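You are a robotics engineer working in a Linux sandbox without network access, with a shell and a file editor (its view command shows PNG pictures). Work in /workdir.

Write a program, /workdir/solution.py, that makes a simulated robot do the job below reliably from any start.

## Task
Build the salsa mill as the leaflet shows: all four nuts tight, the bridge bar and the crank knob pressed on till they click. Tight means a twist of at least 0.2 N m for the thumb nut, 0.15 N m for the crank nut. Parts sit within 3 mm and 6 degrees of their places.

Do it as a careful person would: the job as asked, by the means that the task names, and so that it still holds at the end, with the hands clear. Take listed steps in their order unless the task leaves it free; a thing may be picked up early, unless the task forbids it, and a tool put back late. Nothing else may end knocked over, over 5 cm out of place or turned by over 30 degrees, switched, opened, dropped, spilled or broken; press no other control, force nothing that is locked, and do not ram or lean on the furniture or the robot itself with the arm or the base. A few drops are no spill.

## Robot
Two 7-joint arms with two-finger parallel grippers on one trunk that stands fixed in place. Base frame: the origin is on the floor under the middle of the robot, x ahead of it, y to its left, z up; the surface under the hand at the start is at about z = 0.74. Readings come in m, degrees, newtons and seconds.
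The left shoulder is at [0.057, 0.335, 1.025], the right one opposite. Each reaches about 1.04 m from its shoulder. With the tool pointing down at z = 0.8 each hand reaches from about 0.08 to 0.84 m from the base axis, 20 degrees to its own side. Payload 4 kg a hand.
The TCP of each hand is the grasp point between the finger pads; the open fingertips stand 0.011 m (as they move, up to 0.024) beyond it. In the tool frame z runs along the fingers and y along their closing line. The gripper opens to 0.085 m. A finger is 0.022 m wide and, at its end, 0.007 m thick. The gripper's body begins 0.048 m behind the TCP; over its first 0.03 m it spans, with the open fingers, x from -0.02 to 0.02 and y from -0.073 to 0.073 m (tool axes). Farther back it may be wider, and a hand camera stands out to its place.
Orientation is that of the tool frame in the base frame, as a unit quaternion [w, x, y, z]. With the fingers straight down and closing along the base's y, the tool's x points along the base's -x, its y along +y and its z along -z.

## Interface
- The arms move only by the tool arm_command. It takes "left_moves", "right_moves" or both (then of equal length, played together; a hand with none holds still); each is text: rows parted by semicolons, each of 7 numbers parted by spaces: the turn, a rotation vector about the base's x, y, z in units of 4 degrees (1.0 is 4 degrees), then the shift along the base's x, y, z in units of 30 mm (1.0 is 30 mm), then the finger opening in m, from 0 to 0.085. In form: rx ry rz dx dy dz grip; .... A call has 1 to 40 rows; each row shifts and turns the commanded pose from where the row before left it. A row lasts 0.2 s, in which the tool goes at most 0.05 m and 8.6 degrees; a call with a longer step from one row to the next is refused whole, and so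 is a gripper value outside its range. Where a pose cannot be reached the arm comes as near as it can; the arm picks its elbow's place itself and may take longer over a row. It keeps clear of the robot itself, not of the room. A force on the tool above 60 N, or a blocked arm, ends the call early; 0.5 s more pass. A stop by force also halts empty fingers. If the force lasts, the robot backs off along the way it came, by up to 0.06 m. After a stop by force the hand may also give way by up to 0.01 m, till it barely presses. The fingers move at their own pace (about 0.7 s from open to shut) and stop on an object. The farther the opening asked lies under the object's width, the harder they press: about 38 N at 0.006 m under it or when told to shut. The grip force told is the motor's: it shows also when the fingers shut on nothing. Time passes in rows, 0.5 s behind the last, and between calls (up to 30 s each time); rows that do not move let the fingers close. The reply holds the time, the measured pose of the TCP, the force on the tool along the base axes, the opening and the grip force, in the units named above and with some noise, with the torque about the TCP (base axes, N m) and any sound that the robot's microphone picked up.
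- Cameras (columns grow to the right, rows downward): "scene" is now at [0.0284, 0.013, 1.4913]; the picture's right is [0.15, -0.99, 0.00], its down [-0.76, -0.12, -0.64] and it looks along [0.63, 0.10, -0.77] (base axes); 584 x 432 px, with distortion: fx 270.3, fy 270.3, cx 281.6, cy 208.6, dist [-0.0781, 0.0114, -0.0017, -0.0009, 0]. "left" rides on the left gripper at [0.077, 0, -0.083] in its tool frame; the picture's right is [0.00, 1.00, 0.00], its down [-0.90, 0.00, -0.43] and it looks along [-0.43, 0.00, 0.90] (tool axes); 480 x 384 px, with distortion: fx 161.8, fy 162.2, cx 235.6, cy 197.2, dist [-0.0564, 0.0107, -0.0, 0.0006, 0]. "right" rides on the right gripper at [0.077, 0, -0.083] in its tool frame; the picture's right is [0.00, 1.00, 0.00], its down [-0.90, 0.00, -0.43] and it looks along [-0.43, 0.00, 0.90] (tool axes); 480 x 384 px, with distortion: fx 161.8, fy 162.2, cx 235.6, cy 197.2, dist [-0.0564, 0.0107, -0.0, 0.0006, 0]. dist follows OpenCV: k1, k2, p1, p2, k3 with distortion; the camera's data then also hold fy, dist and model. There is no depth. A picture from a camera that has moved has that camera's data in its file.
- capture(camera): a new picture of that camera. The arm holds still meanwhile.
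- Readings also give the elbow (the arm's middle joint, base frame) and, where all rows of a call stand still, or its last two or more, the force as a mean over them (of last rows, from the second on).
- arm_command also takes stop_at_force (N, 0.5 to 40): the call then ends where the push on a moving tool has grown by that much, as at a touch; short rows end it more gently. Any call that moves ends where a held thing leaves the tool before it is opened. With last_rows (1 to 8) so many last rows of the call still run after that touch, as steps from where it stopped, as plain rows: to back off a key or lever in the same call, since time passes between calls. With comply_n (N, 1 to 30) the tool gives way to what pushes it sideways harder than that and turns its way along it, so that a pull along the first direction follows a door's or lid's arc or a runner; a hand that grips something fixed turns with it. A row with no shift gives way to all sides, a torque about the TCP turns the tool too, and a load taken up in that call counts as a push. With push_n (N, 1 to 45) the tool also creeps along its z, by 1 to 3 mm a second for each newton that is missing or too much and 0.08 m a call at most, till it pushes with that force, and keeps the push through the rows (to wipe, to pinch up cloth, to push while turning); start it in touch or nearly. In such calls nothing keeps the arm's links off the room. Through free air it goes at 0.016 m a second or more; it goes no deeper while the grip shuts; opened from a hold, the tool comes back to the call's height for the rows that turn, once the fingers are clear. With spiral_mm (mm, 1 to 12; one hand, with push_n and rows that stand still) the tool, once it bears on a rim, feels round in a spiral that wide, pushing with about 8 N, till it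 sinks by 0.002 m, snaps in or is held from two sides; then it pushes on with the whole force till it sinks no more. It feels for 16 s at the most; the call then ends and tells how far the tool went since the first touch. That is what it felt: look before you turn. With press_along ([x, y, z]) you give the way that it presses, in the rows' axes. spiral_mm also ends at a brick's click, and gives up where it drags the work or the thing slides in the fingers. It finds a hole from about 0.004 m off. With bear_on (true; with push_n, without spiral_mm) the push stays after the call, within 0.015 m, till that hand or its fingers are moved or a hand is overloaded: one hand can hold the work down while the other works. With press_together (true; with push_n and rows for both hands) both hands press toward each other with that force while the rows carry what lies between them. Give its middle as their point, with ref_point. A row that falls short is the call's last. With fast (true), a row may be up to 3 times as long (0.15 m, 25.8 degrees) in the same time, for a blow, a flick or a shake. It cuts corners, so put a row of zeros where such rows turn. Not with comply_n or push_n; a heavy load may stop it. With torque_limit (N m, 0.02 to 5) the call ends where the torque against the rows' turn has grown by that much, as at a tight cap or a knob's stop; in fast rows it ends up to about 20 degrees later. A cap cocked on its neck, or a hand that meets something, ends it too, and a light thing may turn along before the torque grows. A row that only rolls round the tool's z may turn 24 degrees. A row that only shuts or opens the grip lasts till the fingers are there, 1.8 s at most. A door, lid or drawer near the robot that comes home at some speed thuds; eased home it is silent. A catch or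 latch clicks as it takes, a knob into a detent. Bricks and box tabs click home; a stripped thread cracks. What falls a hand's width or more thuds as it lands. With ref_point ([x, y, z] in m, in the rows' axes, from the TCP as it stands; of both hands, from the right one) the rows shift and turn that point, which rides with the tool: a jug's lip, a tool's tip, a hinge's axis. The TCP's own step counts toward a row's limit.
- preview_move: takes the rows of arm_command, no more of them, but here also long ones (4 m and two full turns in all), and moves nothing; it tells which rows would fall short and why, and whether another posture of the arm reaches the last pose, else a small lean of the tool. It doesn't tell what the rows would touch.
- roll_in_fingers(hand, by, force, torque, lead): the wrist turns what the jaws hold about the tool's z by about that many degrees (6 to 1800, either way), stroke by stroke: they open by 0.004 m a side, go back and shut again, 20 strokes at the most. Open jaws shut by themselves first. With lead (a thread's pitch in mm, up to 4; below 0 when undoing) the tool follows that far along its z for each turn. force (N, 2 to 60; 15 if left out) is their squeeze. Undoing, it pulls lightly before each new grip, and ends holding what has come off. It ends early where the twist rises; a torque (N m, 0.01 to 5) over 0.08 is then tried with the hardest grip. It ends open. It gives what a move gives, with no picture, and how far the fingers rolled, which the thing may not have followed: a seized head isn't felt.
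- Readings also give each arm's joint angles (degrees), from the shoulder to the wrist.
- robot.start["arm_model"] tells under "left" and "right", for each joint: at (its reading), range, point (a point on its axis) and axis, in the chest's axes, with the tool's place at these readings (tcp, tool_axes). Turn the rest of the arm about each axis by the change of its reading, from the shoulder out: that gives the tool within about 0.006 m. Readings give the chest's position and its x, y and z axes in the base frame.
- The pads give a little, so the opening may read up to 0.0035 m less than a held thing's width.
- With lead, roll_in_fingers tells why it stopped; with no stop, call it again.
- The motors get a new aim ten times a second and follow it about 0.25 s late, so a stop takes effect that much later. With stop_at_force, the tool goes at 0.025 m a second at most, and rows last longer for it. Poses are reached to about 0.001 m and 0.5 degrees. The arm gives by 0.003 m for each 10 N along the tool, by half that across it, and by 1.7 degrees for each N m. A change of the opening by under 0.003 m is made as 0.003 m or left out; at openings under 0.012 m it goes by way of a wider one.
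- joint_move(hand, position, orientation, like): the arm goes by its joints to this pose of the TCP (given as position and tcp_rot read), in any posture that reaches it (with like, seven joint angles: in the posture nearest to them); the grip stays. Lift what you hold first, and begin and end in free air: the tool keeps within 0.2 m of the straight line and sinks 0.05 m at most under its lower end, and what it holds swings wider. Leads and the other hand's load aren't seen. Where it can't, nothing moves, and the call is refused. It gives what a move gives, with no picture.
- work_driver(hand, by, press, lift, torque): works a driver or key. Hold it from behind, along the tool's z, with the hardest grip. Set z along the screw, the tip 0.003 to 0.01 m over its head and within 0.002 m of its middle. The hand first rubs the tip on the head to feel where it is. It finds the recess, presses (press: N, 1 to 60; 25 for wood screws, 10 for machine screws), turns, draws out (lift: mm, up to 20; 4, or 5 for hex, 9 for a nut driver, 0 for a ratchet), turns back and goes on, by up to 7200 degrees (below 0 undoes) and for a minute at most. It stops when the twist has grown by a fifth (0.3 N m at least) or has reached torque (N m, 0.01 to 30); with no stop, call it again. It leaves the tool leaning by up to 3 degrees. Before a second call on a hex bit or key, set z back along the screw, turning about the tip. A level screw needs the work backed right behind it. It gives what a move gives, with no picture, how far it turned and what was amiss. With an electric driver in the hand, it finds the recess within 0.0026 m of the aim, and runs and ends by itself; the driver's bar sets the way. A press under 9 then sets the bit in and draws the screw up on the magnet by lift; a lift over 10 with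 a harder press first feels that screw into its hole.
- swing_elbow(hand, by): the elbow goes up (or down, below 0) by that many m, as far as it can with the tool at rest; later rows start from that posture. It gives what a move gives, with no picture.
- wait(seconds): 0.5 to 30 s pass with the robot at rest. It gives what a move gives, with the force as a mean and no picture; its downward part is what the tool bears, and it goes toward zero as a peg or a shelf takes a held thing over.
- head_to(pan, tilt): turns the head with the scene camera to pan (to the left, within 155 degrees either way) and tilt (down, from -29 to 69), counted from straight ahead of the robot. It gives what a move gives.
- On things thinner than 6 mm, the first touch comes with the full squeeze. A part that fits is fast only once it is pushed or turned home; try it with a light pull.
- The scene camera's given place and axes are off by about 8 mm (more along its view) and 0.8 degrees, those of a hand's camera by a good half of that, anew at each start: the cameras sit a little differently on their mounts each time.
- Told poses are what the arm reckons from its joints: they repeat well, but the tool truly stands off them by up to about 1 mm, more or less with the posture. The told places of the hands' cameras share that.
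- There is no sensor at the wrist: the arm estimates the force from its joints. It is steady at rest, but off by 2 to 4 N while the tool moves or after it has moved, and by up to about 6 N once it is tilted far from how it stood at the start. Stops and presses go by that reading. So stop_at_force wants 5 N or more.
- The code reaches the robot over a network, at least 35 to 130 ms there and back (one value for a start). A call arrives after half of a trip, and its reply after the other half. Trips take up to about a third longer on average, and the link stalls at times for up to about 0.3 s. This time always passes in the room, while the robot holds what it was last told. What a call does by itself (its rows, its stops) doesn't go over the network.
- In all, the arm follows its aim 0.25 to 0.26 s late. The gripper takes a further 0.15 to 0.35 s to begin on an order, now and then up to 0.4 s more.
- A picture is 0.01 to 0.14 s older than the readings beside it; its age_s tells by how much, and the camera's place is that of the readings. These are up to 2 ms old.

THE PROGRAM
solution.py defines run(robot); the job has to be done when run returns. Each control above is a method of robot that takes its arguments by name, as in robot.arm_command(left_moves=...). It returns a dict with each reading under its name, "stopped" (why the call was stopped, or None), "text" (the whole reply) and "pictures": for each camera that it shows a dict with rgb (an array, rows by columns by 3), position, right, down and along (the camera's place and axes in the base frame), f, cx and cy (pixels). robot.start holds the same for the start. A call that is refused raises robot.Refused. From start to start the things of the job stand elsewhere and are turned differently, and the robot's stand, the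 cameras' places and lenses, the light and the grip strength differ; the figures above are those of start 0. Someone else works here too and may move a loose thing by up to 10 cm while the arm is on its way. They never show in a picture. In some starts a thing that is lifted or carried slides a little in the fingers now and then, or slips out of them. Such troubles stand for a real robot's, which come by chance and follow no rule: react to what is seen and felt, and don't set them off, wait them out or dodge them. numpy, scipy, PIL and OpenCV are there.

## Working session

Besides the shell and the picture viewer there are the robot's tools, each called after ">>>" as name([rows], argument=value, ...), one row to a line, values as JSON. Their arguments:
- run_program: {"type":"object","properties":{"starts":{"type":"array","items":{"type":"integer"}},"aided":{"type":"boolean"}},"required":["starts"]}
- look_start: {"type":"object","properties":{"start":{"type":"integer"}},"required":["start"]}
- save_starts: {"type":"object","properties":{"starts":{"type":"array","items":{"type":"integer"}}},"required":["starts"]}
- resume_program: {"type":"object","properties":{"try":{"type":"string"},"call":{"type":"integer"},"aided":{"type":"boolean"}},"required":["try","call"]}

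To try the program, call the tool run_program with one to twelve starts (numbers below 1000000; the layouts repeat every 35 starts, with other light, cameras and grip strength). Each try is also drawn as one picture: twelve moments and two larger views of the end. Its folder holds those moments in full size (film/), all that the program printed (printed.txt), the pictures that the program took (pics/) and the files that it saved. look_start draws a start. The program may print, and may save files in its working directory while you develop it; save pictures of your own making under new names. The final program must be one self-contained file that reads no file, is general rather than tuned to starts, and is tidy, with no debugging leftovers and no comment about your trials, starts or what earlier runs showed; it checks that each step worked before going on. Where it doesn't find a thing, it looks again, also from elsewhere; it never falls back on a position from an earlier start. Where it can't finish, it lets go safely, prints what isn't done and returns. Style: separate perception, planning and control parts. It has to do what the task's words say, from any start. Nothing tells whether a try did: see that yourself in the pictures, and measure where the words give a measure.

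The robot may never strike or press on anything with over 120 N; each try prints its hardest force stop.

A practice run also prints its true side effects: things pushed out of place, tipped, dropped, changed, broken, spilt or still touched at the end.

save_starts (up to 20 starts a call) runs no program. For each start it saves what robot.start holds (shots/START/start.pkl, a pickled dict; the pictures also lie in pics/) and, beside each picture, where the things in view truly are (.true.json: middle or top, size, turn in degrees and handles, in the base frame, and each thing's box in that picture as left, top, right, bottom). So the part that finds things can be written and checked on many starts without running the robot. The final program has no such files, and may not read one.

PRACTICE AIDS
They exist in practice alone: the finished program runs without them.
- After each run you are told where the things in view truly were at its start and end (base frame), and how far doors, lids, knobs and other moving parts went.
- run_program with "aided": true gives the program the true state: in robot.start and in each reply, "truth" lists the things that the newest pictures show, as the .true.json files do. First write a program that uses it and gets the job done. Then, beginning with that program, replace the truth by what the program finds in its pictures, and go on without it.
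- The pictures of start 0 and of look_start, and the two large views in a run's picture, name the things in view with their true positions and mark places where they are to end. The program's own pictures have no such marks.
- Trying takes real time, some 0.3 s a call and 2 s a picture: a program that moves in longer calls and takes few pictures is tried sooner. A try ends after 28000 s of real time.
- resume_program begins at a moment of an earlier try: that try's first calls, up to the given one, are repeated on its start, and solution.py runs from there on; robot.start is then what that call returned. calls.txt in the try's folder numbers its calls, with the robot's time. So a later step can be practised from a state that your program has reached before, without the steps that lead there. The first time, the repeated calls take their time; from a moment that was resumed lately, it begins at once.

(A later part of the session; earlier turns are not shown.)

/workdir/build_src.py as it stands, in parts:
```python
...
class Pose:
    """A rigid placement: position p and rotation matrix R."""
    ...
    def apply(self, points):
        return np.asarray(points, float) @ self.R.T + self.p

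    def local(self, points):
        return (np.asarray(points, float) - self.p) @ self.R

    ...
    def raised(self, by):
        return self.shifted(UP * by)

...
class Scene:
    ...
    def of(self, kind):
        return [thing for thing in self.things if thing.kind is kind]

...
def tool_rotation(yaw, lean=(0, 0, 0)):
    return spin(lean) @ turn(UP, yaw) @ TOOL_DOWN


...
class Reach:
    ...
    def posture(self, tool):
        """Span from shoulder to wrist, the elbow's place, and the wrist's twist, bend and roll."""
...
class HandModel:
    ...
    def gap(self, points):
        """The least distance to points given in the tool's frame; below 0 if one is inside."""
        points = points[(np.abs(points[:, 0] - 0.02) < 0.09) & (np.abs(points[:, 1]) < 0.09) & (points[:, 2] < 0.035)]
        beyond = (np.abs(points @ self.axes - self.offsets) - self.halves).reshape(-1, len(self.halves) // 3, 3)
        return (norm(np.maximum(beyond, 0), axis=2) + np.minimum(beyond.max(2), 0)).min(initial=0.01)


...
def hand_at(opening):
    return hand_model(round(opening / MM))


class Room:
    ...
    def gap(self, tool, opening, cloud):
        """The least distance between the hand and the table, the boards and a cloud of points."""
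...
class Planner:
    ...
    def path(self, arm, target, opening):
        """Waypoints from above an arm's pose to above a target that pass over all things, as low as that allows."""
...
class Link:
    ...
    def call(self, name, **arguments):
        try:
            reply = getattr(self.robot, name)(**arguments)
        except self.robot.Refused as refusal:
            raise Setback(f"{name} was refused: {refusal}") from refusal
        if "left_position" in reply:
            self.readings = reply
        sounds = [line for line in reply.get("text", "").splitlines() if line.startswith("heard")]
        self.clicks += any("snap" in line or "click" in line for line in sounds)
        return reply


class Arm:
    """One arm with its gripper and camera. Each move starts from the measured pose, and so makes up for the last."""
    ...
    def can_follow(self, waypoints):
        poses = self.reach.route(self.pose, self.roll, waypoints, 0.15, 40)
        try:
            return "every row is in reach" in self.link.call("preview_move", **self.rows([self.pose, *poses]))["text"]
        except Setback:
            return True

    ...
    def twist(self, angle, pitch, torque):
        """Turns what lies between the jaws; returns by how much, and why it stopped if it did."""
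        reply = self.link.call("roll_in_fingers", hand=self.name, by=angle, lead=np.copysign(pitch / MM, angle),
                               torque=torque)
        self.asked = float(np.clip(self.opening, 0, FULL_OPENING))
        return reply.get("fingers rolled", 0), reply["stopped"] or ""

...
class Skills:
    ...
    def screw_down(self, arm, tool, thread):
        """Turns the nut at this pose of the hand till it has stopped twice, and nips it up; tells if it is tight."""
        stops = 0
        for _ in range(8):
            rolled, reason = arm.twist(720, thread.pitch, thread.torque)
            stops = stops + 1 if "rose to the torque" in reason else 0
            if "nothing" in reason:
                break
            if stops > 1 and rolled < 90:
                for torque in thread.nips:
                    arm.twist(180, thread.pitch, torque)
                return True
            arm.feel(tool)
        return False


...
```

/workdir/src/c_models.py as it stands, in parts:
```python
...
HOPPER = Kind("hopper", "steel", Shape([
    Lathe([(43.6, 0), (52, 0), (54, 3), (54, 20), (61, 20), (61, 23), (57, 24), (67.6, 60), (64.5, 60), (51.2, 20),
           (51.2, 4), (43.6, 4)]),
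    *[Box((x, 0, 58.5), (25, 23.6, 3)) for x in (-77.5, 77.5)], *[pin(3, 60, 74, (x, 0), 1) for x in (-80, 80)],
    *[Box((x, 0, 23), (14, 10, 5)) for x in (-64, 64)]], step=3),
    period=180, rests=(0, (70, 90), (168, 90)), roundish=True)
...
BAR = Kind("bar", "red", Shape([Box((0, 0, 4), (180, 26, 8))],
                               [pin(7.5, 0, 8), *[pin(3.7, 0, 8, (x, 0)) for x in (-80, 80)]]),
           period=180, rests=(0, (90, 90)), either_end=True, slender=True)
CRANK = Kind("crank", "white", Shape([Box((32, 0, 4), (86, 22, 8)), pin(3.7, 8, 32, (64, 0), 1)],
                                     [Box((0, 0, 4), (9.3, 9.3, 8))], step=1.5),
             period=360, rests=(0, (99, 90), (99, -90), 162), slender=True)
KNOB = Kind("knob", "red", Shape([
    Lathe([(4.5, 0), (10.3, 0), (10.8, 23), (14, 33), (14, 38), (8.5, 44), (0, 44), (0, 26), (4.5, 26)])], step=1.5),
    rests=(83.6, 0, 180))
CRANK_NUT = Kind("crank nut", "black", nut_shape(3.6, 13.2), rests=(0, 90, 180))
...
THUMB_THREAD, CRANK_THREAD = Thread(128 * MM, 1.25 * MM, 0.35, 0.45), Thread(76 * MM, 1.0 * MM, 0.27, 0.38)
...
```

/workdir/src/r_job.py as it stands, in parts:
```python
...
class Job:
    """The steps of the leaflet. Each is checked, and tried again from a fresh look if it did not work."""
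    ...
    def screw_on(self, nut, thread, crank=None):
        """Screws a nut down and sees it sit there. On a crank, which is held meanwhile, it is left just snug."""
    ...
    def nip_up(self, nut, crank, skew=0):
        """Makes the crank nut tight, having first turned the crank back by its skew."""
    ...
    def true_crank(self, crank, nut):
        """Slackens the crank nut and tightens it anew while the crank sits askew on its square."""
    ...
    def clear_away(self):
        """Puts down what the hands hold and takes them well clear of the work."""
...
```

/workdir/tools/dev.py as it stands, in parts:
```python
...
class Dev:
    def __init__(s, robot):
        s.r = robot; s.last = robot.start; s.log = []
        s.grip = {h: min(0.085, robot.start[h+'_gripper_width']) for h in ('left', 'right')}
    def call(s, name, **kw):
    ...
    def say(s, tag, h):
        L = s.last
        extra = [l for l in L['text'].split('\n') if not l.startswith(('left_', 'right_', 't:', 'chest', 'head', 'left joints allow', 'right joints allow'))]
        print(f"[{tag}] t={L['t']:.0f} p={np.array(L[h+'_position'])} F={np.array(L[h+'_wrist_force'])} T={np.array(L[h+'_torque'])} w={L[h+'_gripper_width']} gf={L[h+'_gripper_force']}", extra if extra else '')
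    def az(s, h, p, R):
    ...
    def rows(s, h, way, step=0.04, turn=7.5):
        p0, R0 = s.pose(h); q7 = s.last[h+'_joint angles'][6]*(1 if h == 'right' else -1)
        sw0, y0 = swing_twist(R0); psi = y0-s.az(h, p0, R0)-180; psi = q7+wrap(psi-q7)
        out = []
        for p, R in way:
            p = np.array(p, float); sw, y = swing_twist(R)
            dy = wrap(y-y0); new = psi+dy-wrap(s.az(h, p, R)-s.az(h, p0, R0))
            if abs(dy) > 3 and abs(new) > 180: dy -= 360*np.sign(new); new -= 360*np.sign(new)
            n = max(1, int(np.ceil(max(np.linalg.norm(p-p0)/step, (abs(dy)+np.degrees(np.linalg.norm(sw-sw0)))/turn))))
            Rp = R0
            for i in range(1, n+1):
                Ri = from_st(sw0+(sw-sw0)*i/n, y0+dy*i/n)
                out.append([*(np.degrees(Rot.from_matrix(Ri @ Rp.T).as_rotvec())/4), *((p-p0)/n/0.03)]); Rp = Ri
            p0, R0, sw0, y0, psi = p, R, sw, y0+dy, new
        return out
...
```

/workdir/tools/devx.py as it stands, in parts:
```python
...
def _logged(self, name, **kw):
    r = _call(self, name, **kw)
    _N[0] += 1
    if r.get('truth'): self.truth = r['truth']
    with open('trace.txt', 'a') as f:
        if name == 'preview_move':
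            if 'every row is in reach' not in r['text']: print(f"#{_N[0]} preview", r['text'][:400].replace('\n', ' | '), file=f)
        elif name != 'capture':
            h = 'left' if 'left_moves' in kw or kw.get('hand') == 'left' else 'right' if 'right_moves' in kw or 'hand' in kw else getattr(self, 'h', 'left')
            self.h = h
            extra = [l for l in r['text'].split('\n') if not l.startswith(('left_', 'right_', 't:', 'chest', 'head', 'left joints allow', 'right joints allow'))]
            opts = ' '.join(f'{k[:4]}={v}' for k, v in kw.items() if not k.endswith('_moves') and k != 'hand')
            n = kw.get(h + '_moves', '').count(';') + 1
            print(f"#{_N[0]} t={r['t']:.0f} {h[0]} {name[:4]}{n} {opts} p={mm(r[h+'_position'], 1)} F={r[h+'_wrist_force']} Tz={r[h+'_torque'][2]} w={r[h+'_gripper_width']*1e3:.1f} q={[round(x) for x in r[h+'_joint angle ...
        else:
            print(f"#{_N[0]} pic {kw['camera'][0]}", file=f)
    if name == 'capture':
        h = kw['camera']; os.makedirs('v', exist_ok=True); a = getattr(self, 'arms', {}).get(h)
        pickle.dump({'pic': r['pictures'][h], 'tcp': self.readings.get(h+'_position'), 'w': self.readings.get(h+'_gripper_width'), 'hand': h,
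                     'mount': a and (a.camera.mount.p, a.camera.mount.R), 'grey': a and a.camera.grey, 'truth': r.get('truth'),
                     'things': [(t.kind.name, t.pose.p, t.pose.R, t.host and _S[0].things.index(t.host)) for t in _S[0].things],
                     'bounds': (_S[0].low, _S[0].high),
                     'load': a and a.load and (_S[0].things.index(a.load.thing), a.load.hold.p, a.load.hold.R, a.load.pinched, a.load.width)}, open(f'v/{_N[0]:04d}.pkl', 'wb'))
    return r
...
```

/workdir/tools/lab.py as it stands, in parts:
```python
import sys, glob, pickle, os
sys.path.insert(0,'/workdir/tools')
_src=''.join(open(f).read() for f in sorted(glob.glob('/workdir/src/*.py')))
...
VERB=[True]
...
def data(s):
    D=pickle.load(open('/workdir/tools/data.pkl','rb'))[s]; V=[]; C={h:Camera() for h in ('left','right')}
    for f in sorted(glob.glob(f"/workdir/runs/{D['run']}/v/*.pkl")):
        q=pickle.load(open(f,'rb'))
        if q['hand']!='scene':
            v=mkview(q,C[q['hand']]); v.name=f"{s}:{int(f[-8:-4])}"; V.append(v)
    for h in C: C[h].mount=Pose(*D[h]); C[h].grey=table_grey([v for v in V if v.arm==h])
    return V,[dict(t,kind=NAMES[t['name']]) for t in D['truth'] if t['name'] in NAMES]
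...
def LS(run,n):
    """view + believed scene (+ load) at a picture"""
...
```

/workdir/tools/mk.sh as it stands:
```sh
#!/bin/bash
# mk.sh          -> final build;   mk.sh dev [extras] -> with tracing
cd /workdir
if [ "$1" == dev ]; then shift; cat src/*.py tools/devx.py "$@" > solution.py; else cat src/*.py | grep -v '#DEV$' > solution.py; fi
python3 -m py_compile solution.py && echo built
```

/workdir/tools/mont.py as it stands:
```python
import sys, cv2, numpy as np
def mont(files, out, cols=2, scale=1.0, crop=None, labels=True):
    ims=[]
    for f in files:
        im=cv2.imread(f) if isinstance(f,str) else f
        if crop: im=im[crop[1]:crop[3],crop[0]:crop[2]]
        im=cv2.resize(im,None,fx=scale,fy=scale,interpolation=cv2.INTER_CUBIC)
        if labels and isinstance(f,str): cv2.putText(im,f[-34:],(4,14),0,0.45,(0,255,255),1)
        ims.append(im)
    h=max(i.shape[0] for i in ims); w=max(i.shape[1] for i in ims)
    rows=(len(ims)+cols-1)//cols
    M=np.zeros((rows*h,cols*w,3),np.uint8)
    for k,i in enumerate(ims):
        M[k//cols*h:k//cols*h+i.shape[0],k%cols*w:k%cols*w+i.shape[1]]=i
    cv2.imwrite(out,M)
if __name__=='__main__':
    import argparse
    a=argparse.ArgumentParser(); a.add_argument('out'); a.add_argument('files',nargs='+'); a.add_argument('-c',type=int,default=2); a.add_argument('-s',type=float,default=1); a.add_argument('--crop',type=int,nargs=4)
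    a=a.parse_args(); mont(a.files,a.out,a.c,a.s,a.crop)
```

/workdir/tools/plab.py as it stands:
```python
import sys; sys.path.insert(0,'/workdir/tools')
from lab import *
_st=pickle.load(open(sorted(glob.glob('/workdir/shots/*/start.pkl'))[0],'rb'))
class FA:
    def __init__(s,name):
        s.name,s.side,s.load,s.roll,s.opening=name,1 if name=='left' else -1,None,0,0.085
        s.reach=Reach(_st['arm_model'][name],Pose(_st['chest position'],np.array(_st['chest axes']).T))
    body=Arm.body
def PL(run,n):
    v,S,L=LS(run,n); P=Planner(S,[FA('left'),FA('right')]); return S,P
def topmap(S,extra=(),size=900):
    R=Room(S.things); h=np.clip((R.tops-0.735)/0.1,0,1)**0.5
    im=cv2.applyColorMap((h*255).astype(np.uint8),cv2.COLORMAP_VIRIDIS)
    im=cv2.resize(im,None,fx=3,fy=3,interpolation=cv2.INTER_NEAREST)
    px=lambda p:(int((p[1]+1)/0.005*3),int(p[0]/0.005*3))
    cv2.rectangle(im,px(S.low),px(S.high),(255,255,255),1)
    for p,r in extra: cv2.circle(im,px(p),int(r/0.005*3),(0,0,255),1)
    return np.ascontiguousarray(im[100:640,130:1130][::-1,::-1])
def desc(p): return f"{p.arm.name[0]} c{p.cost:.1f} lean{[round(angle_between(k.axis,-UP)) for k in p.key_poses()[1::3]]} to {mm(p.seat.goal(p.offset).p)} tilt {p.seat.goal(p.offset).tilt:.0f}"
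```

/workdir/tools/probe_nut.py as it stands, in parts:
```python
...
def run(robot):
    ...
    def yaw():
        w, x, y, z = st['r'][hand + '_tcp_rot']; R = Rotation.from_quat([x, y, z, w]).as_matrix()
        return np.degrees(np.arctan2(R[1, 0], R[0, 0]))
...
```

```bash
cd /workdir; grep -n "def LS" -A14 tools/lab.py | cut -c1-220; cat > tools/mock.py <<'EOF'
import sys; sys.path.insert(0, '/workdir/tools')
from plab import *
from plab import _st
from scipy.spatial import cKDTree
VERB[0] = False
class Fake:
    class Refused(Exception): pass
    def __init__(s, scene, mode):
        s.scene, s.mode, s.turned, s.least, s.calls = scene, mode, 0, {}, 0
        s.P = {h: Pose([0.45, 0.56 * k, 1.05], tool_rotation(180 * k)) for h, k in (('left', 1), ('right', -1))}
        s.w = {'left': 0.085, 'right': 0.085}; s.reach = {h: FA(h).reach for h in s.P}
        s.start = {**_st, **s.reply()}
    def reply(s, stopped=None, **more):
        r = {'stopped': stopped, 'text': 'every row is in reach', **more}; s.calls += 1
        for h, p in s.P.items():
            x, y, z, w = Rotation.from_matrix(p.R).as_quat()
            r.update({h + '_position': list(p.p), h + '_tcp_rot': [w, x, y, z], h + '_gripper_width': s.w[h], h + '_wrist_force': [0, 0, 0],
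                      h + '_joint angles': [0, 25, 0, 80, 0, 75, s.reach[h].posture(p)[4] * s.reach[h].roll_sense]})
        return r
    def arm_command(s, torque_limit=None, **k):
        h = 'left' if 'left_moves' in k else 'right'
        for i, row in enumerate(k[h + '_moves'].split(';')):
            n = np.array(row.split(), float); p = s.P[h]
            s.P[h] = Pose(p.p + n[3:6] * 0.03, Rotation.from_rotvec(np.radians(n[:3] * 4)).as_matrix() @ p.R); s.w[h] = n[6] or 0.0275
            skin = s.P[h].apply(hand_at(s.w[h]).skin)
            for t in s.scene.things:
                if t.host and t.kind in (KNOB, CRANK, BAR, HOPPER):
                    s.least[t.kind.name] = min(s.least.get(t.kind.name, 99), round(hand_at(s.w[h]).gap(s.P[h].local(t.cloud)) * 1e3, 1))
            o = 'left' if h == 'right' else 'right'
            s.least['hands'] = min(s.least.get('hands', 99), round(cKDTree(skin).query(s.P[o].apply(hand_at(s.w[o]).skin))[0].min() * 1e3))
            if torque_limit and i == 7:
                if s.mode == 'slide': s.P[h] = s.P[h].raised(-0.005)
                return s.reply('torque')
        return s.reply()
    def preview_move(s, **k): return s.reply()
    def roll_in_fingers(s, hand, **k): s.w[hand] = 0.041; return s.reply('rose to the torque', **{'fingers rolled': 3})
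    def joint_move(s, hand, position, orientation, like): return s.reply()
Arm.look = lambda self: None
for i, d in enumerate(sorted(glob.glob('/workdir/runs/029_start*'))):
    n = max(int(f[-8:-4]) for f in glob.glob(d + '/v/*.pkl'))
    v, S, L = LS(d.split('/')[-1], n)
    robot = Fake(S, 'slide' if i % 3 == 2 else 'stop'); job = Job(robot)
    job.scene = job.hands.scene = job.planner.scene = S
    S.follow_seat = lambda *a: True; S.nut_is_down = lambda *a: True
    crank, nut = S.of(CRANK)[0], S.of(CRANK_NUT)[0]
    job.nip_up(nut, crank, 3 * (i % 2))
    if i == 0: job.screw_on(nut, CRANK_THREAD, crank); sk = iter([8, -5, 1]); job.hands.gauge_crank = lambda c: next(sk); job.true_crank(crank, nut)
    job.clear_away()
    print(d[-7:], robot.mode, 'knob on' if S.of(KNOB)[0].host else 'NO KNOB', robot.calls, {k: float(v) for k, v in robot.least.items()})
EOF
OMP_NUM_THREADS=1 timeout 500 python3 tools/mock.py
```

```text
74:def LS(run,n):
75-    """view + believed scene (+ load) at a picture"""
76-    q=pickle.load(open(sorted(glob.glob(f'/workdir/runs/{run}*/v/{n:04d}.pkl'),key=len)[0],'rb')); v=mkview(q); v.name=f'{run}:{n}'
77-    S=Scene(); S.low,S.high=q['bounds']; S.things=[Thing(ALL[a],Pose(p,R)) for a,p,R,h in q['things']]
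78-    for t,(a,p,R,h) in zip(S.things,q['things']): t.host=None if h is None else S.things[h]
79-    L=None
80-    if q['load']:
81-        i,p,R,pin_,w=q['load']; L=Load.__new__(Load); L.thing,L.hold,L.pinched,L.width=S.things[i],Pose(p,R),pin_,w; L.thing.pose=v.tool@L.hold
82-    return v,S,L
start25 stop knob on 123 {'bar': 10.0, 'hopper': 10.0, 'crank': -0.6, 'knob': -2.6, 'hands': 16.0}
start26 stop knob on 43 {'bar': 10.0, 'hopper': 10.0, 'crank': 0.2, 'knob': -0.8, 'hands': 16.0}
start27 slide knob on 55 {'bar': 10.0, 'hopper': 10.0, 'crank': 1.8, 'knob': 1.0, 'hands': 10.0}
start28 stop knob on 44 {'bar': 10.0, 'hopper': 10.0, 'knob': -1.2, 'crank': 0.2, 'hands': 17.0}
start29 stop knob on 42 {'bar': 10.0, 'hopper': 10.0, 'crank': 1.8, 'knob': 1.8, 'hands': 13.0}
start30 slide knob on 57 {'bar': 10.0, 'hopper': 10.0, 'crank': 0.2, 'knob': -0.7, 'hands': 8.0}
start31 stop knob on 43 {'bar': 10.0, 'hopper': 10.0, 'crank': 3.5, 'knob': 1.4, 'hands': 8.0}
start32 stop knob on 43 {'bar': 10.0, 'hopper': 10.0, 'crank': -0.4, 'knob': 0.5, 'hands': 11.0}
start33 slide knob on 55 {'bar': 10.0, 'hopper': 10.0, 'crank': 1.8, 'knob': 1.5, 'hands': 10.0}
start34 stop knob on 43 {'bar': 10.0, 'hopper': 10.0, 'crank': -0.1, 'knob': -0.5, 'hands': 11.0}
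```

```bash
cd /workdir; rm -rf src_backup_h; cp -r src src_backup_h; tools/mk.sh; awk 'length > 120 {print FILENAME": "FNR}' solution.py; grep -n "note(\|#DEV\|open(\|pickle" solution.py; python3 -m pyflakes solution.py 2>/dev/null | head; wc -l solution.py; sed -n 1,32p solution.py; cp solution.py /tmp/final_h.py
```

```text
built
2689 solution.py
"""Builds the salsa mill shown on the leaflet with two arms and their hand cameras.

The file has five parts: geometry, the shapes of the things, perception, planning and
control, followed by the steps of the job. Lengths are in metres and angles in degrees,
except in the tables of shapes, which are in millimetres.
"""
import collections
import contextlib
import functools
import heapq
import itertools

import cv2
import numpy as np
from scipy import ndimage
from scipy.optimize import least_squares
from scipy.spatial import cKDTree
from scipy.spatial.transform import Rotation

# ======================================================================================
# Geometry
# ======================================================================================

MM = 0.001
X_AXIS, Y_AXIS, UP = np.eye(3)
TOOL_DOWN = np.diag([-1.0, 1.0, -1.0])


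def norm(v, axis=None):
    return np.linalg.norm(v, axis=axis)
```

>>> run_program(starts=[150,151,152,153,154,155,156,157,158,159], aided=false)

```text
start 150: the program ran to its end; ended at 2478 s after 893 calls; force stops 0; side effects: none; picture: runs/031_start150/film.png
truly, at the start (base frame, m): mill base middle [0.526, 0.04, 0.814], turned -93.0 degrees; catch bowl middle [0.492, 0.271, 0.781], turned -100.0 degrees; mill leg middle [0.718, 0.198, 0.802], turned -100.0 degrees; mill leg middle [0.658, 0.208, 0.802], turned -100.0 degrees; mill leg middle [0.599, 0.217, 0.802], turned -100.0 degrees; carrier ring middle [0.679, 0.382, 0.772], turned -100.0 degrees; hopper middle [0.667, -0.208, 0.789], turned -90.0 degrees; sieve disc middle [0.523, -0.16, 0.765], turned -90.0 degrees; paddle rotor middle [0.542, -0.401, 0.795], turned -41.0 degrees; coil spring middle [0.353, -0.293, 0.751], turned -99.0 degrees; crank arm middle [0.431, -0.353, 0.78], turned -90.0 degrees; thumb nut middle [0.353, 0.195, 0.748], turned 48.0 degrees; thumb nut middle [0.546, 0.357, 0.76], turned 44.0 degrees; thumb nut middle [0.442, 0.488, 0.748], turned -125.0 degrees; bridge bar middle [0.43, -0.199, 0.768], turned -90.0 degrees; crank nut middle [0.727, -0.431, 0.748], turned -130.0 degrees
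truly, at the end (base frame, m): mill base middle [0.526, 0.041, 0.814], turned -93.0 degrees; catch bowl middle [0.527, 0.04, 0.789], turned -118.0 degrees; mill leg middle [0.483, -0.027, 0.81], turned -123.0 degrees; mill leg middle [0.491, 0.111, 0.81], turned -108.0 degrees; carrier ring middle [0.538, 0.04, 0.868], turned -94.0 degrees; hopper middle [0.528, 0.04, 0.885], turned -93.0 degrees; sieve disc middle [0.527, 0.041, 0.865], turned -75.0 degrees; paddle rotor middle [0.527, 0.04, 0.898], turned 81.0 degrees; coil spring middle [0.527, 0.04, 0.896], turned -76.0 degrees; crank arm middle [0.524, 0.008, 0.936], turned -95.0 degrees; thumb nut middle [0.49, 0.112, 0.876], turned 21.0 degrees; thumb nut middle [0.482, -0.026, 0.876], turned -34.0 degrees; thumb nut middle [0.606, 0.036, 0.876], turned 96.0 degrees; bridge bar middle [0.528, 0.04, 0.912], turned -93.0 degrees; crank nut middle [0.527, 0.04, 0.939], turned -107.0 degrees; crank knob middle [0.521, -0.024, 0.952], turned -80.0 degrees
While trying to put the leg in its place: the leg slipped out of the fingers.
The salsa mill is built.

start 151: the program ran to its end; ended at 3311 s after 1290 calls; force stops 0; side effects: none; picture: runs/031_start151/film.png
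truly, at the start (base frame, m): mill base middle [0.544, 0.101, 0.814], turned -89.0 degrees; catch bowl middle [0.348, 0.243, 0.781], turned 49.0 degrees; mill leg middle [0.636, 0.272, 0.802], turned -85.0 degrees; mill leg middle [0.576, 0.267, 0.802], turned -85.0 degrees; mill leg middle [0.516, 0.262, 0.802], turned -85.0 degrees; carrier ring middle [0.553, 0.441, 0.772], turned -85.0 degrees; hopper middle [0.614, -0.101, 0.789], turned -5.0 degrees; sieve disc middle [0.438, -0.093, 0.765], turned -91.0 degrees; paddle rotor middle [0.431, -0.285, 0.795], turned 26.0 degrees; coil spring middle [0.435, -0.343, 0.763], turned 162.0 degrees; crank arm middle [0.34, -0.282, 0.78], turned -91.0 degrees; thumb nut middle [0.306, 0.45, 0.753], turned 75.0 degrees; thumb nut middle [0.418, 0.495, 0.76], turned 50.0 degrees; thumb nut middle [0.311, 0.375, 0.751], turned 41.0 degrees; bridge bar middle [0.344, -0.128, 0.768], turned -91.0 degrees; crank nut middle [0.502, -0.359, 0.752], turned -172.0 degrees
truly, at the end (base frame, m): mill base middle [0.544, 0.101, 0.814], turned -89.0 degrees; catch bowl middle [0.545, 0.1, 0.789], turned 34.0 degrees; mill leg middle [0.624, 0.101, 0.81], turned -105.0 degrees; mill leg middle [0.505, 0.031, 0.81], turned -105.0 degrees; mill leg middle [0.504, 0.17, 0.81], turned -93.0 degrees; carrier ring middle [0.557, 0.101, 0.868], turned -89.0 degrees; hopper middle [0.544, 0.101, 0.885], turned 91.0 degrees; sieve disc middle [0.544, 0.103, 0.865], turned -76.0 degrees; paddle rotor middle [0.544, 0.102, 0.898], turned 85.0 degrees; crank arm middle [0.543, 0.07, 0.936], turned -92.0 degrees; thumb nut middle [0.624, 0.102, 0.876], turned -43.0 degrees; thumb nut middle [0.505, 0.031, 0.876], turned -56.0 degrees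; thumb nut middle [0.503, 0.17, 0.876], turned -170.0 degrees; bridge bar middle [0.544, 0.101, 0.912], turned -89.0 degrees; crank nut middle [0.544, 0.101, 0.939], turned -45.0 degrees; crank knob middle [0.542, 0.038, 0.952], turned -74.0 degrees
While trying to put the thumb nut in its place: the thumb nut slipped out of the fingers.
While trying to put the bar in its place: the bar slipped out of the fingers.
While trying to put the crank nut in its place: no crank nut is to be seen.
The salsa mill is built.

start 152: the program ran to its end; ended at 2798 s after 1001 calls; force stops 0; side effects: none; picture: runs/031_start152/film.png
truly, at the start (base frame, m): mill base middle [0.728, 0.103, 0.814], turned -90.0 degrees; catch bowl middle [0.512, 0.164, 0.769], turned -122.0 degrees; mill leg middle [0.78, 0.265, 0.802], turned -90.0 degrees; mill leg middle [0.72, 0.265, 0.802], turned -90.0 degrees; mill leg middle [0.66, 0.265, 0.802], turned -90.0 degrees; carrier ring middle [0.712, 0.44, 0.772], turned -90.0 degrees; hopper middle [0.763, -0.153, 0.789], turned -98.0 degrees; sieve disc middle [0.626, -0.086, 0.765], turned -98.0 degrees; paddle rotor middle [0.63, -0.408, 0.783], turned 161.0 degrees; coil spring middle [0.681, -0.328, 0.763], turned 114.0 degrees; crank arm middle [0.509, -0.264, 0.78], turned -98.0 degrees; thumb nut middle [0.482, 0.571, 0.748], turned 78.0 degrees; thumb nut middle [0.559, 0.401, 0.76], turned -37.0 degrees; thumb nut middle [0.721, 0.326, 0.76], turned 167.0 degrees; bridge bar middle [0.529, -0.112, 0.768], turned -98.0 degrees; crank nut middle [0.796, -0.363, 0.76], turned 106.0 degrees
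truly, at the end (base frame, m): mill base middle [0.549, 0.084, 0.814], turned -145.0 degrees; catch bowl middle [0.548, 0.084, 0.789], turned -118.0 degrees; mill leg middle [0.594, 0.018, 0.81], turned -115.0 degrees; mill leg middle [0.468, 0.078, 0.81], turned -116.0 degrees; mill leg middle [0.584, 0.156, 0.81], turned -100.0 degrees; carrier ring middle [0.537, 0.082, 0.868], turned 95.0 degrees; hopper middle [0.548, 0.084, 0.885], turned -86.0 degrees; sieve disc middle [0.549, 0.083, 0.865], turned -74.0 degrees; paddle rotor middle [0.548, 0.084, 0.898], turned -92.0 degrees; crank arm middle [0.545, 0.117, 0.936], turned 93.0 degrees; thumb nut middle [0.594, 0.018, 0.876], turned -21.0 degrees; thumb nut middle [0.469, 0.078, 0.876], turned -123.0 degrees; thumb nut middle [0.583, 0.156, 0.876], turned 115.0 degrees; bridge bar middle [0.548, 0.084, 0.912], turned 94.0 degrees; crank nut middle [0.547, 0.085, 0.939], turned 109.0 degrees; crank knob middle [0.542, 0.149, 0.951], turned -146.0 degrees
The salsa mill is built.

start 153: the program ran to its end; ended at 2759 s after 1002 calls; force stops 0; side effects: none; picture: runs/031_start153/film.png
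truly, at the start (base frame, m): mill base middle [0.701, 0.04, 0.814], turned -91.0 degrees; catch bowl middle [0.543, 0.29, 0.781], turned -106.0 degrees; mill leg middle [0.811, 0.213, 0.802], turned -98.0 degrees; mill leg middle [0.751, 0.222, 0.802], turned -98.0 degrees; mill leg middle [0.692, 0.23, 0.802], turned -98.0 degrees; carrier ring middle [0.768, 0.396, 0.772], turned -98.0 degrees; hopper middle [0.737, -0.19, 0.789], turned -90.0 degrees; sieve disc middle [0.489, 0.079, 0.753], turned 149.0 degrees; paddle rotor middle [0.763, -0.339, 0.795], turned -155.0 degrees; coil spring middle [0.449, -0.259, 0.751], turned 74.0 degrees; crank arm middle [0.5, -0.334, 0.78], turned -90.0 degrees; thumb nut middle [0.651, 0.394, 0.76], turned 0.0 degrees; thumb nut middle [0.642, 0.536, 0.753], turned 11.0 degrees; thumb nut middle [0.593, 0.37, 0.76], turned 175.0 degrees; bridge bar middle [0.5, -0.18, 0.768], turned -90.0 degrees; crank nut middle [0.843, -0.16, 0.748], turned -8.0 degrees
truly, at the end (base frame, m): mill base middle [0.567, 0.051, 0.814], turned -41.0 degrees; catch bowl middle [0.566, 0.052, 0.789], turned -131.0 degrees; mill leg middle [0.594, -0.025, 0.81], turned -94.0 degrees; mill leg middle [0.488, 0.066, 0.81], turned -116.0 degrees; carrier ring middle [0.555, 0.052, 0.868], turned 79.0 degrees; hopper middle [0.566, 0.052, 0.885], turned -101.0 degrees; sieve disc middle [0.567, 0.051, 0.865], turned 140.0 degrees; paddle rotor middle [0.567, 0.051, 0.898], turned -104.0 degrees; coil spring middle [0.567, 0.052, 0.896], turned 41.0 degrees; crank arm middle [0.573, 0.083, 0.936], turned 77.0 degrees; thumb nut middle [0.488, 0.066, 0.876], turned -78.0 degrees; thumb nut middle [0.593, -0.024, 0.876], turned 67.0 degrees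; thumb nut middle [0.619, 0.112, 0.876], turned 104.0 degrees; bridge bar middle [0.566, 0.052, 0.912], turned -100.0 degrees; crank nut middle [0.567, 0.052, 0.939], turned -9.0 degrees; crank knob middle [0.581, 0.114, 0.952], turned -43.0 degrees
While trying to put the thumb nut in its place: the thumb nut slipped out of the fingers.
The salsa mill is built.

start 154: the program ran to its end; ended at 2963 s after 1053 calls; force stops 0; side effects: none; picture: runs/031_start154/film.png
truly, at the start (base frame, m): mill base middle [0.644, -0.003, 0.814], turned -89.0 degrees; catch bowl middle [0.543, 0.274, 0.781], turned -105.0 degrees; mill leg middle [0.761, 0.178, 0.802], turned -105.0 degrees; mill leg middle [0.703, 0.194, 0.802], turned -105.0 degrees; mill leg middle [0.645, 0.21, 0.802], turned -105.0 degrees; carrier ring middle [0.741, 0.365, 0.772], turned -105.0 degrees; hopper middle [0.705, -0.196, 0.789], turned -177.0 degrees; sieve disc middle [0.543, -0.192, 0.765], turned -90.0 degrees; paddle rotor middle [0.532, -0.439, 0.795], turned -25.0 degrees; coil spring middle [0.43, -0.095, 0.751], turned 59.0 degrees; crank arm middle [0.45, -0.384, 0.78], turned -90.0 degrees; thumb nut middle [0.568, 0.451, 0.76], turned -70.0 degrees; thumb nut middle [0.617, 0.354, 0.76], turned 59.0 degrees; thumb nut middle [0.478, 0.103, 0.748], turned -44.0 degrees; bridge bar middle [0.45, -0.23, 0.768], turned -90.0 degrees; crank nut middle [0.631, -0.493, 0.748], turned 92.0 degrees
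truly, at the end (base frame, m): mill base middle [0.574, -0.007, 0.814], turned -66.0 degrees; catch bowl middle [0.575, -0.008, 0.789], turned -126.0 degrees; mill leg middle [0.647, 0.027, 0.81], turned -125.0 degrees; mill leg middle [0.567, -0.087, 0.81], turned -125.0 degrees; mill leg middle [0.51, 0.039, 0.81], turned -124.0 degrees; carrier ring middle [0.585, -0.002, 0.868], turned -65.0 degrees; hopper middle [0.576, -0.008, 0.885], turned 114.0 degrees; sieve disc middle [0.575, -0.008, 0.865], turned -75.0 degrees; paddle rotor middle [0.575, -0.008, 0.898], turned -66.0 degrees; crank arm middle [0.588, -0.038, 0.936], turned -68.0 degrees; thumb nut middle [0.647, 0.026, 0.876], turned -140.0 degrees; thumb nut middle [0.567, -0.086, 0.876], turned -35.0 degrees; thumb nut middle [0.509, 0.04, 0.876], turned -71.0 degrees; bridge bar middle [0.576, -0.008, 0.912], turned -66.0 degrees; crank nut middle [0.576, -0.009, 0.939], turned -22.0 degrees; crank knob middle [0.6, -0.068, 0.952], turned -95.0 degrees
While trying to put the thumb nut in its place: the fingers did not close on the thumb nut as planned.
The salsa mill is built.

start 155: the program ran to its end; ended at 2846 s after 1051 calls; force stops 0; side effects: none; picture: runs/031_start155/film.png
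truly, at the start (base frame, m): mill base middle [0.592, -0.038, 0.814], turned -92.0 degrees; catch bowl middle [0.397, 0.0, 0.769], turned 79.0 degrees; mill leg middle [0.73, 0.131, 0.802], turned -102.0 degrees; mill leg middle [0.671, 0.143, 0.802], turned -102.0 degrees; mill leg middle [0.613, 0.155, 0.802], turned -102.0 degrees; carrier ring middle [0.698, 0.316, 0.772], turned -102.0 degrees; hopper middle [0.667, -0.284, 0.789], turned -92.0 degrees; sieve disc middle [0.525, -0.231, 0.765], turned -92.0 degrees; paddle rotor middle [0.515, -0.544, 0.783], turned 128.0 degrees; coil spring middle [0.398, -0.105, 0.751], turned 155.0 degrees; crank arm middle [0.424, -0.419, 0.78], turned -92.0 degrees; thumb nut middle [0.425, 0.218, 0.751], turned -120.0 degrees; thumb nut middle [0.602, 0.431, 0.76], turned 169.0 degrees; thumb nut middle [0.546, 0.346, 0.76], turned 156.0 degrees; bridge bar middle [0.43, -0.265, 0.768], turned -92.0 degrees; crank nut middle [0.606, -0.403, 0.76], turned 153.0 degrees
truly, at the end (base frame, m): mill base middle [0.567, -0.049, 0.814], turned -105.0 degrees; catch bowl middle [0.568, -0.049, 0.789], turned 63.0 degrees; mill leg middle [0.51, -0.106, 0.81], turned -135.0 degrees; mill leg middle [0.545, 0.028, 0.81], turned -120.0 degrees; carrier ring middle [0.578, -0.052, 0.868], turned -105.0 degrees; hopper middle [0.567, -0.049, 0.885], turned -105.0 degrees; sieve disc middle [0.567, -0.048, 0.865], turned -77.0 degrees; paddle rotor middle [0.566, -0.048, 0.898], turned -106.0 degrees; coil spring middle [0.566, -0.049, 0.896], turned 157.0 degrees; crank arm middle [0.556, -0.079, 0.936], turned -108.0 degrees; thumb nut middle [0.545, 0.028, 0.876], turned -127.0 degrees; thumb nut middle [0.644, -0.07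, 0.876], turned 62.0 degrees; thumb nut middle [0.51, -0.106, 0.876], turned 53.0 degrees; bridge bar middle [0.567, -0.049, 0.912], turned -104.0 degrees; crank nut middle [0.566, -0.049, 0.939], turned 84.0 degrees; crank knob middle [0.546, -0.11, 0.952], turned -77.0 degrees
The salsa mill is built.

start 156: the program ran to its end; ended at 2448 s after 886 calls; force stops 0; side effects: none; picture: runs/031_start156/film.png
truly, at the start (base frame, m): mill base middle [0.49, 0.06, 0.814], turned -3.0 degrees; catch bowl middle [0.496, 0.265, 0.781], turned 102.0 degrees; mill leg middle [0.785, 0.215, 0.802], turned -91.0 degrees; mill leg middle [0.725, 0.216, 0.802], turned -91.0 degrees; mill leg middle [0.665, 0.218, 0.802], turned -91.0 degrees; carrier ring middle [0.72, 0.391, 0.772], turned -91.0 degrees; hopper middle [0.704, -0.207, 0.789], turned 95.0 degrees; sieve disc middle [0.751, 0.046, 0.753], turned 32.0 degrees; paddle rotor middle [0.57, -0.433, 0.783], turned -89.0 degrees; coil spring middle [0.646, -0.449, 0.751], turned -110.0 degrees; crank arm middle [0.461, -0.326, 0.78], turned -89.0 degrees; thumb nut middle [0.746, 0.266, 0.76], turned 151.0 degrees; thumb nut middle [0.515, 0.551, 0.748], turned -23.0 degrees; thumb nut middle [0.603, 0.214, 0.76], turned -14.0 degrees; bridge bar middle [0.459, -0.172, 0.768], turned -89.0 degrees; crank nut middle [0.77, -0.395, 0.752], turned -151.0 degrees
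truly, at the end (base frame, m): mill base middle [0.49, 0.06, 0.814], turned -3.0 degrees; catch bowl middle [0.49, 0.059, 0.789], turned 83.0 degrees; mill leg middle [0.418, 0.024, 0.81], turned -124.0 degrees; mill leg middle [0.494, 0.139, 0.81], turned -108.0 degrees; carrier ring middle [0.48, 0.054, 0.868], turned 117.0 degrees; hopper middle [0.489, 0.06, 0.885], turned 116.0 degrees; sieve disc middle [0.49, 0.059, 0.865], turned 28.0 degrees; paddle rotor middle [0.489, 0.06, 0.898], turned -71.0 degrees; crank arm middle [0.474, 0.089, 0.936], turned 115.0 degrees; thumb nut middle [0.418, 0.024, 0.876], turned 72.0 degrees; thumb nut middle [0.557, 0.016, 0.876], turned -95.0 degrees; thumb nut middle [0.494, 0.14, 0.876], turned -60.0 degrees; bridge bar middle [0.489, 0.06, 0.912], turned -64.0 degrees; crank nut middle [0.488, 0.06, 0.939], turned -82.0 degrees; crank knob middle [0.46, 0.118, 0.951], turned -58.0 degrees; carrier board middle [0.652, 0.343, 0.758], turned -91.0 degrees
The salsa mill is built.

start 157: the program ran to its end; ended at 3083 s after 1083 calls; force stops 0; side effects: none; picture: runs/031_start157/film.png
truly, at the start (base frame, m): mill base middle [0.638, 0.095, 0.814], turned -84.0 degrees; catch bowl middle [0.442, 0.257, 0.781], turned 101.0 degrees; mill leg middle [0.738, 0.253, 0.802], turned -95.0 degrees; mill leg middle [0.678, 0.259, 0.802], turned -95.0 degrees; mill leg middle [0.618, 0.265, 0.802], turned -95.0 degrees; carrier ring middle [0.686, 0.434, 0.772], turned -95.0 degrees; hopper middle [0.687, -0.14, 0.789], turned -90.0 degrees; sieve disc middle [0.543, -0.092, 0.765], turned -90.0 degrees; paddle rotor middle [0.632, -0.264, 0.795], turned -1.0 degrees; coil spring middle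 [0.399, -0.187, 0.751], turned 95.0 degrees; crank arm middle [0.45, -0.284, 0.78], turned -90.0 degrees; thumb nut middle [0.564, 0.444, 0.76], turned -120.0 degrees; thumb nut middle [0.482, 0.132, 0.748], turned -9.0 degrees; thumb nut middle [0.562, 0.529, 0.76], turned 142.0 degrees; bridge bar middle [0.45, -0.13, 0.768], turned -90.0 degrees; crank nut middle [0.536, -0.245, 0.76], turned -94.0 degrees
truly, at the end (base frame, m): mill base middle [0.536, 0.093, 0.814], turned -46.0 degrees; catch bowl middle [0.537, 0.093, 0.789], turned 86.0 degrees; mill leg middle [0.556, 0.016, 0.81], turned -120.0 degrees; mill leg middle [0.459, 0.114, 0.81], turned -121.0 degrees; carrier ring middle [0.525, 0.096, 0.868], turned 74.0 degrees; hopper middle [0.537, 0.094, 0.885], turned -107.0 degrees; sieve disc middle [0.538, 0.094, 0.865], turned -55.0 degrees; paddle rotor middle [0.537, 0.094, 0.898], turned 73.0 degrees; crank arm middle [0.546, 0.125, 0.936], turned 74.0 degrees; thumb nut middle [0.556, 0.016, 0.876], turned 178.0 degrees; thumb nut middle [0.459, 0.114, 0.876], turned -70.0 degrees; thumb nut middle [0.593, 0.149, 0.876], turned 62.0 degrees; bridge bar middle [0.537, 0.094, 0.912], turned -107.0 degrees; crank nut middle [0.537, 0.095, 0.939], turned -77.0 degrees; crank knob middle [0.554, 0.157, 0.952], turned -174.0 degrees; carrier board middle [0.615, 0.391, 0.758], turned -95.0 degrees
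The salsa mill is built.

start 158: the program ran to its end; ended at 2551 s after 929 calls; force stops 0; side effects: none; picture: runs/031_start158/film.png
truly, at the start (base frame, m): mill base middle [0.612, -0.002, 0.814], turned 176.0 degrees; catch bowl middle [0.476, 0.227, 0.781], turned 177.0 degrees; mill leg middle [0.762, 0.203, 0.802], turned -91.0 degrees; mill leg middle [0.702, 0.203, 0.802], turned -91.0 degrees; mill leg middle [0.642, 0.204, 0.802], turned -91.0 degrees; carrier ring middle [0.695, 0.378, 0.772], turned -91.0 degrees; hopper middle [0.722, -0.28, 0.789], turned -90.0 degrees; sieve disc middle [0.543, -0.192, 0.765], turned -90.0 degrees; paddle rotor middle [0.712, -0.461, 0.792], turned -65.0 degrees; coil spring middle [0.59, -0.48, 0.751], turned -105.0 degrees; crank arm middle [0.45, -0.384, 0.78], turned -90.0 degrees; thumb nut middle [0.523, 0.502, 0.748], turned 163.0 degrees; thumb nut middle [0.692, 0.244, 0.76], turned 106.0 degrees; thumb nut middle [0.471, 0.041, 0.748], turned -159.0 degrees; bridge bar middle [0.45, -0.23, 0.768], turned -90.0 degrees; crank nut middle [0.403, -0.405, 0.748], turned -163.0 degrees
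truly, at the end (base frame, m): mill base middle [0.56, 0.01, 0.814], turned -172.0 degrees; catch bowl middle [0.56, 0.01, 0.789], turned 156.0 degrees; mill leg middle [0.623, 0.059, 0.81], turned -113.0 degrees; mill leg middle [0.572, -0.069, 0.81], turned -112.0 degrees; mill leg middle [0.485, 0.04, 0.81], turned -112.0 degrees; carrier ring middle [0.569, 0.018, 0.868], turned -52.0 degrees; hopper middle [0.559, 0.01, 0.885], turned -53.0 degrees; sieve disc middle [0.558, 0.01, 0.865], turned -66.0 degrees; paddle rotor middle [0.559, 0.01, 0.898], turned -58.0 degrees; crank arm middle [0.578, -0.016, 0.936], turned -55.0 degrees; thumb nut middle [0.623, 0.059, 0.876], turned 69.0 degrees; thumb nut middle [0.571, -0.069, 0.876], turned 40.0 degrees; thumb nut middle [0.486, 0.04, 0.876], turned 165.0 degrees; bridge bar middle [0.559, 0.01, 0.912], turned -52.0 degrees; crank nut middle [0.559, 0.01, 0.939], turned -148.0 degrees; crank knob middle [0.596, -0.042, 0.952], turned 157.0 degrees
The salsa mill is built.

start 159: the program ran to its end; ended at 2521 s after 883 calls; force stops 0; side effects: none; picture: runs/031_start159/film.png
truly, at the start (base frame, m): mill base middle [0.579, 0.096, 0.814], turned -90.0 degrees; catch bowl middle [0.441, 0.314, 0.781], turned -86.0 degrees; mill leg middle [0.678, 0.294, 0.802], turned -86.0 degrees; mill leg middle [0.618, 0.29, 0.802], turned -86.0 degrees; mill leg middle [0.558, 0.286, 0.802], turned -86.0 degrees; carrier ring middle [0.598, 0.464, 0.772], turned -86.0 degrees; hopper middle [0.615, -0.238, 0.789], turned 170.0 degrees; sieve disc middle [0.505, -0.091, 0.765], turned -93.0 degrees; paddle rotor middle [0.448, -0.303, 0.795], turned 98.0 degrees; coil spring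 middle [0.663, -0.05, 0.763], turned -9.0 degrees; crank arm middle [0.403, -0.278, 0.78], turned -93.0 degrees; thumb nut middle [0.358, 0.254, 0.748], turned -114.0 degrees; thumb nut middle [0.454, 0.443, 0.76], turned 0.0 degrees; thumb nut middle [0.745, 0.346, 0.748], turned 178.0 degrees; bridge bar middle [0.41, -0.124, 0.768], turned -93.0 degrees; crank nut middle [0.666, -0.406, 0.748], turned -34.0 degrees
truly, at the end (base frame, m): mill base middle [0.541, 0.086, 0.814], turned -105.0 degrees; catch bowl middle [0.542, 0.086, 0.789], turned -117.0 degrees; mill leg middle [0.484, 0.03, 0.81], turned -120.0 degrees; mill leg middle [0.521, 0.163, 0.81], turned -105.0 degrees; carrier ring middle [0.553, 0.083, 0.868], turned -105.0 degrees; hopper middle [0.542, 0.086, 0.885], turned -105.0 degrees; sieve disc middle [0.543, 0.087, 0.865], turned -98.0 degrees; paddle rotor middle [0.542, 0.086, 0.898], turned 68.0 degrees; coil spring middle [0.543, 0.085, 0.896], turned 57.0 degrees; crank arm middle [0.533, 0.055, 0.936], turned -108.0 degrees; thumb nut middle [0.521, 0.164, 0.876], turned -144.0 degrees; thumb nut middle [0.618, 0.065, 0.876], turned -61.0 degrees; thumb nut middle [0.484, 0.03, 0.876], turned 103.0 degrees; bridge bar middle [0.542, 0.086, 0.912], turned -105.0 degrees; crank nut middle [0.543, 0.085, 0.939], turned -137.0 degrees; crank knob middle [0.523, 0.024, 0.952], turned 1.0 degrees
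The salsa mill is built.
```

```bash
cd /workdir; cmp solution.py /tmp/final_h.py && cmp solution.py runs/031_start150/solution.py && echo "solution.py is the file that ran"; ls runs/031_start150 runs/031_start150/film | tr '\n' ' '; echo; sed -n '800,830p' runs/031_start156/calls.txt | tr '\n' '|'; echo; grep -v "^[0-9]* [0-9.]* s [a-z_]*$" runs/031_start156/calls.txt | head; cat tools/ends.py
```

```text
solution.py is the file that ran
runs/031_start150: calls.txt film film.png pics printed.txt solution.py  runs/031_start150/film: 00_0s.png 01_52s.png 02_140s.png 03_194s.png 04_314s.png 05_485s.png 06_858s.png 07_1136s.png 08_1455s.png 09_1705s.png 10_2118s.png 11_2478s.png 
800 2285.8 s arm_command|801 2287.1 s arm_command|802 2288.3 s arm_command|803 2289.6 s arm_command|804 2291.2 s arm_command|805 2292.5 s arm_command|806 2293.7 s arm_command|807 2296.2 s arm_command|808 2297.2 s arm_command|809 2298.5 s arm_command|810 2299.7 s arm_command|811 2300.8 s arm_command|812 2306.2 s arm_command|813 2308.3 s arm_command|814 2309.4 s arm_command|815 2310.4 s arm_command|816 2311.6 s arm_command|817 2312.6 s arm_command|818 2314.0 s arm_command|819 2315.1 s arm_command|820 2316.3 s arm_command|821 2321.6 s arm_command|822 2323.7 s arm_command|823 2324.7 s arm_command|824 2325.8 s arm_command|825 2328.2 s arm_command|826 2329.1 s arm_command|827 2330.5 s arm_command|828 2331.7 s arm_command|829 2332.4 s arm_command|830 2334.9 s arm_command|
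import sys; sys.path.insert(0,'/workdir/tools')
from lab import *
ims=[]
for d in sorted(glob.glob(f'runs/{sys.argv[1]}_start*')):
    n=int(sorted(glob.glob(d+'/v/*.pkl'))[-1][-8:-4]); run=os.path.basename(d)
    v,S,L=LS(run,n); b=S.base
    uv=v.project(b.pose.apply([[0,0,0.17]]))[0]
    ims.append(overlay(v,[],size=340,draw=False,centre=uv,half=135,label=run[4:]))
show(ims,5)
```

```bash
cd /workdir; ls runs | tail -15; ls runs/031_start150; ls runs/031_start150/film; cmp solution.py /tmp/final_h.py && echo same; wc solution.py
```

```text
029_start31
029_start32
029_start33
029_start34
030_start55
031_start150
031_start151
031_start152
031_start153
031_start154
031_start155
031_start156
031_start157
031_start158
031_start159
calls.txt
film
film.png
pics
printed.txt
solution.py
00_0s.png
01_52s.png
02_140s.png
03_194s.png
04_314s.png
05_485s.png
06_858s.png
07_1136s.png
08_1455s.png
09_1705s.png
10_2118s.png
11_2478s.png
same
  2689  16065 136889 solution.py
```

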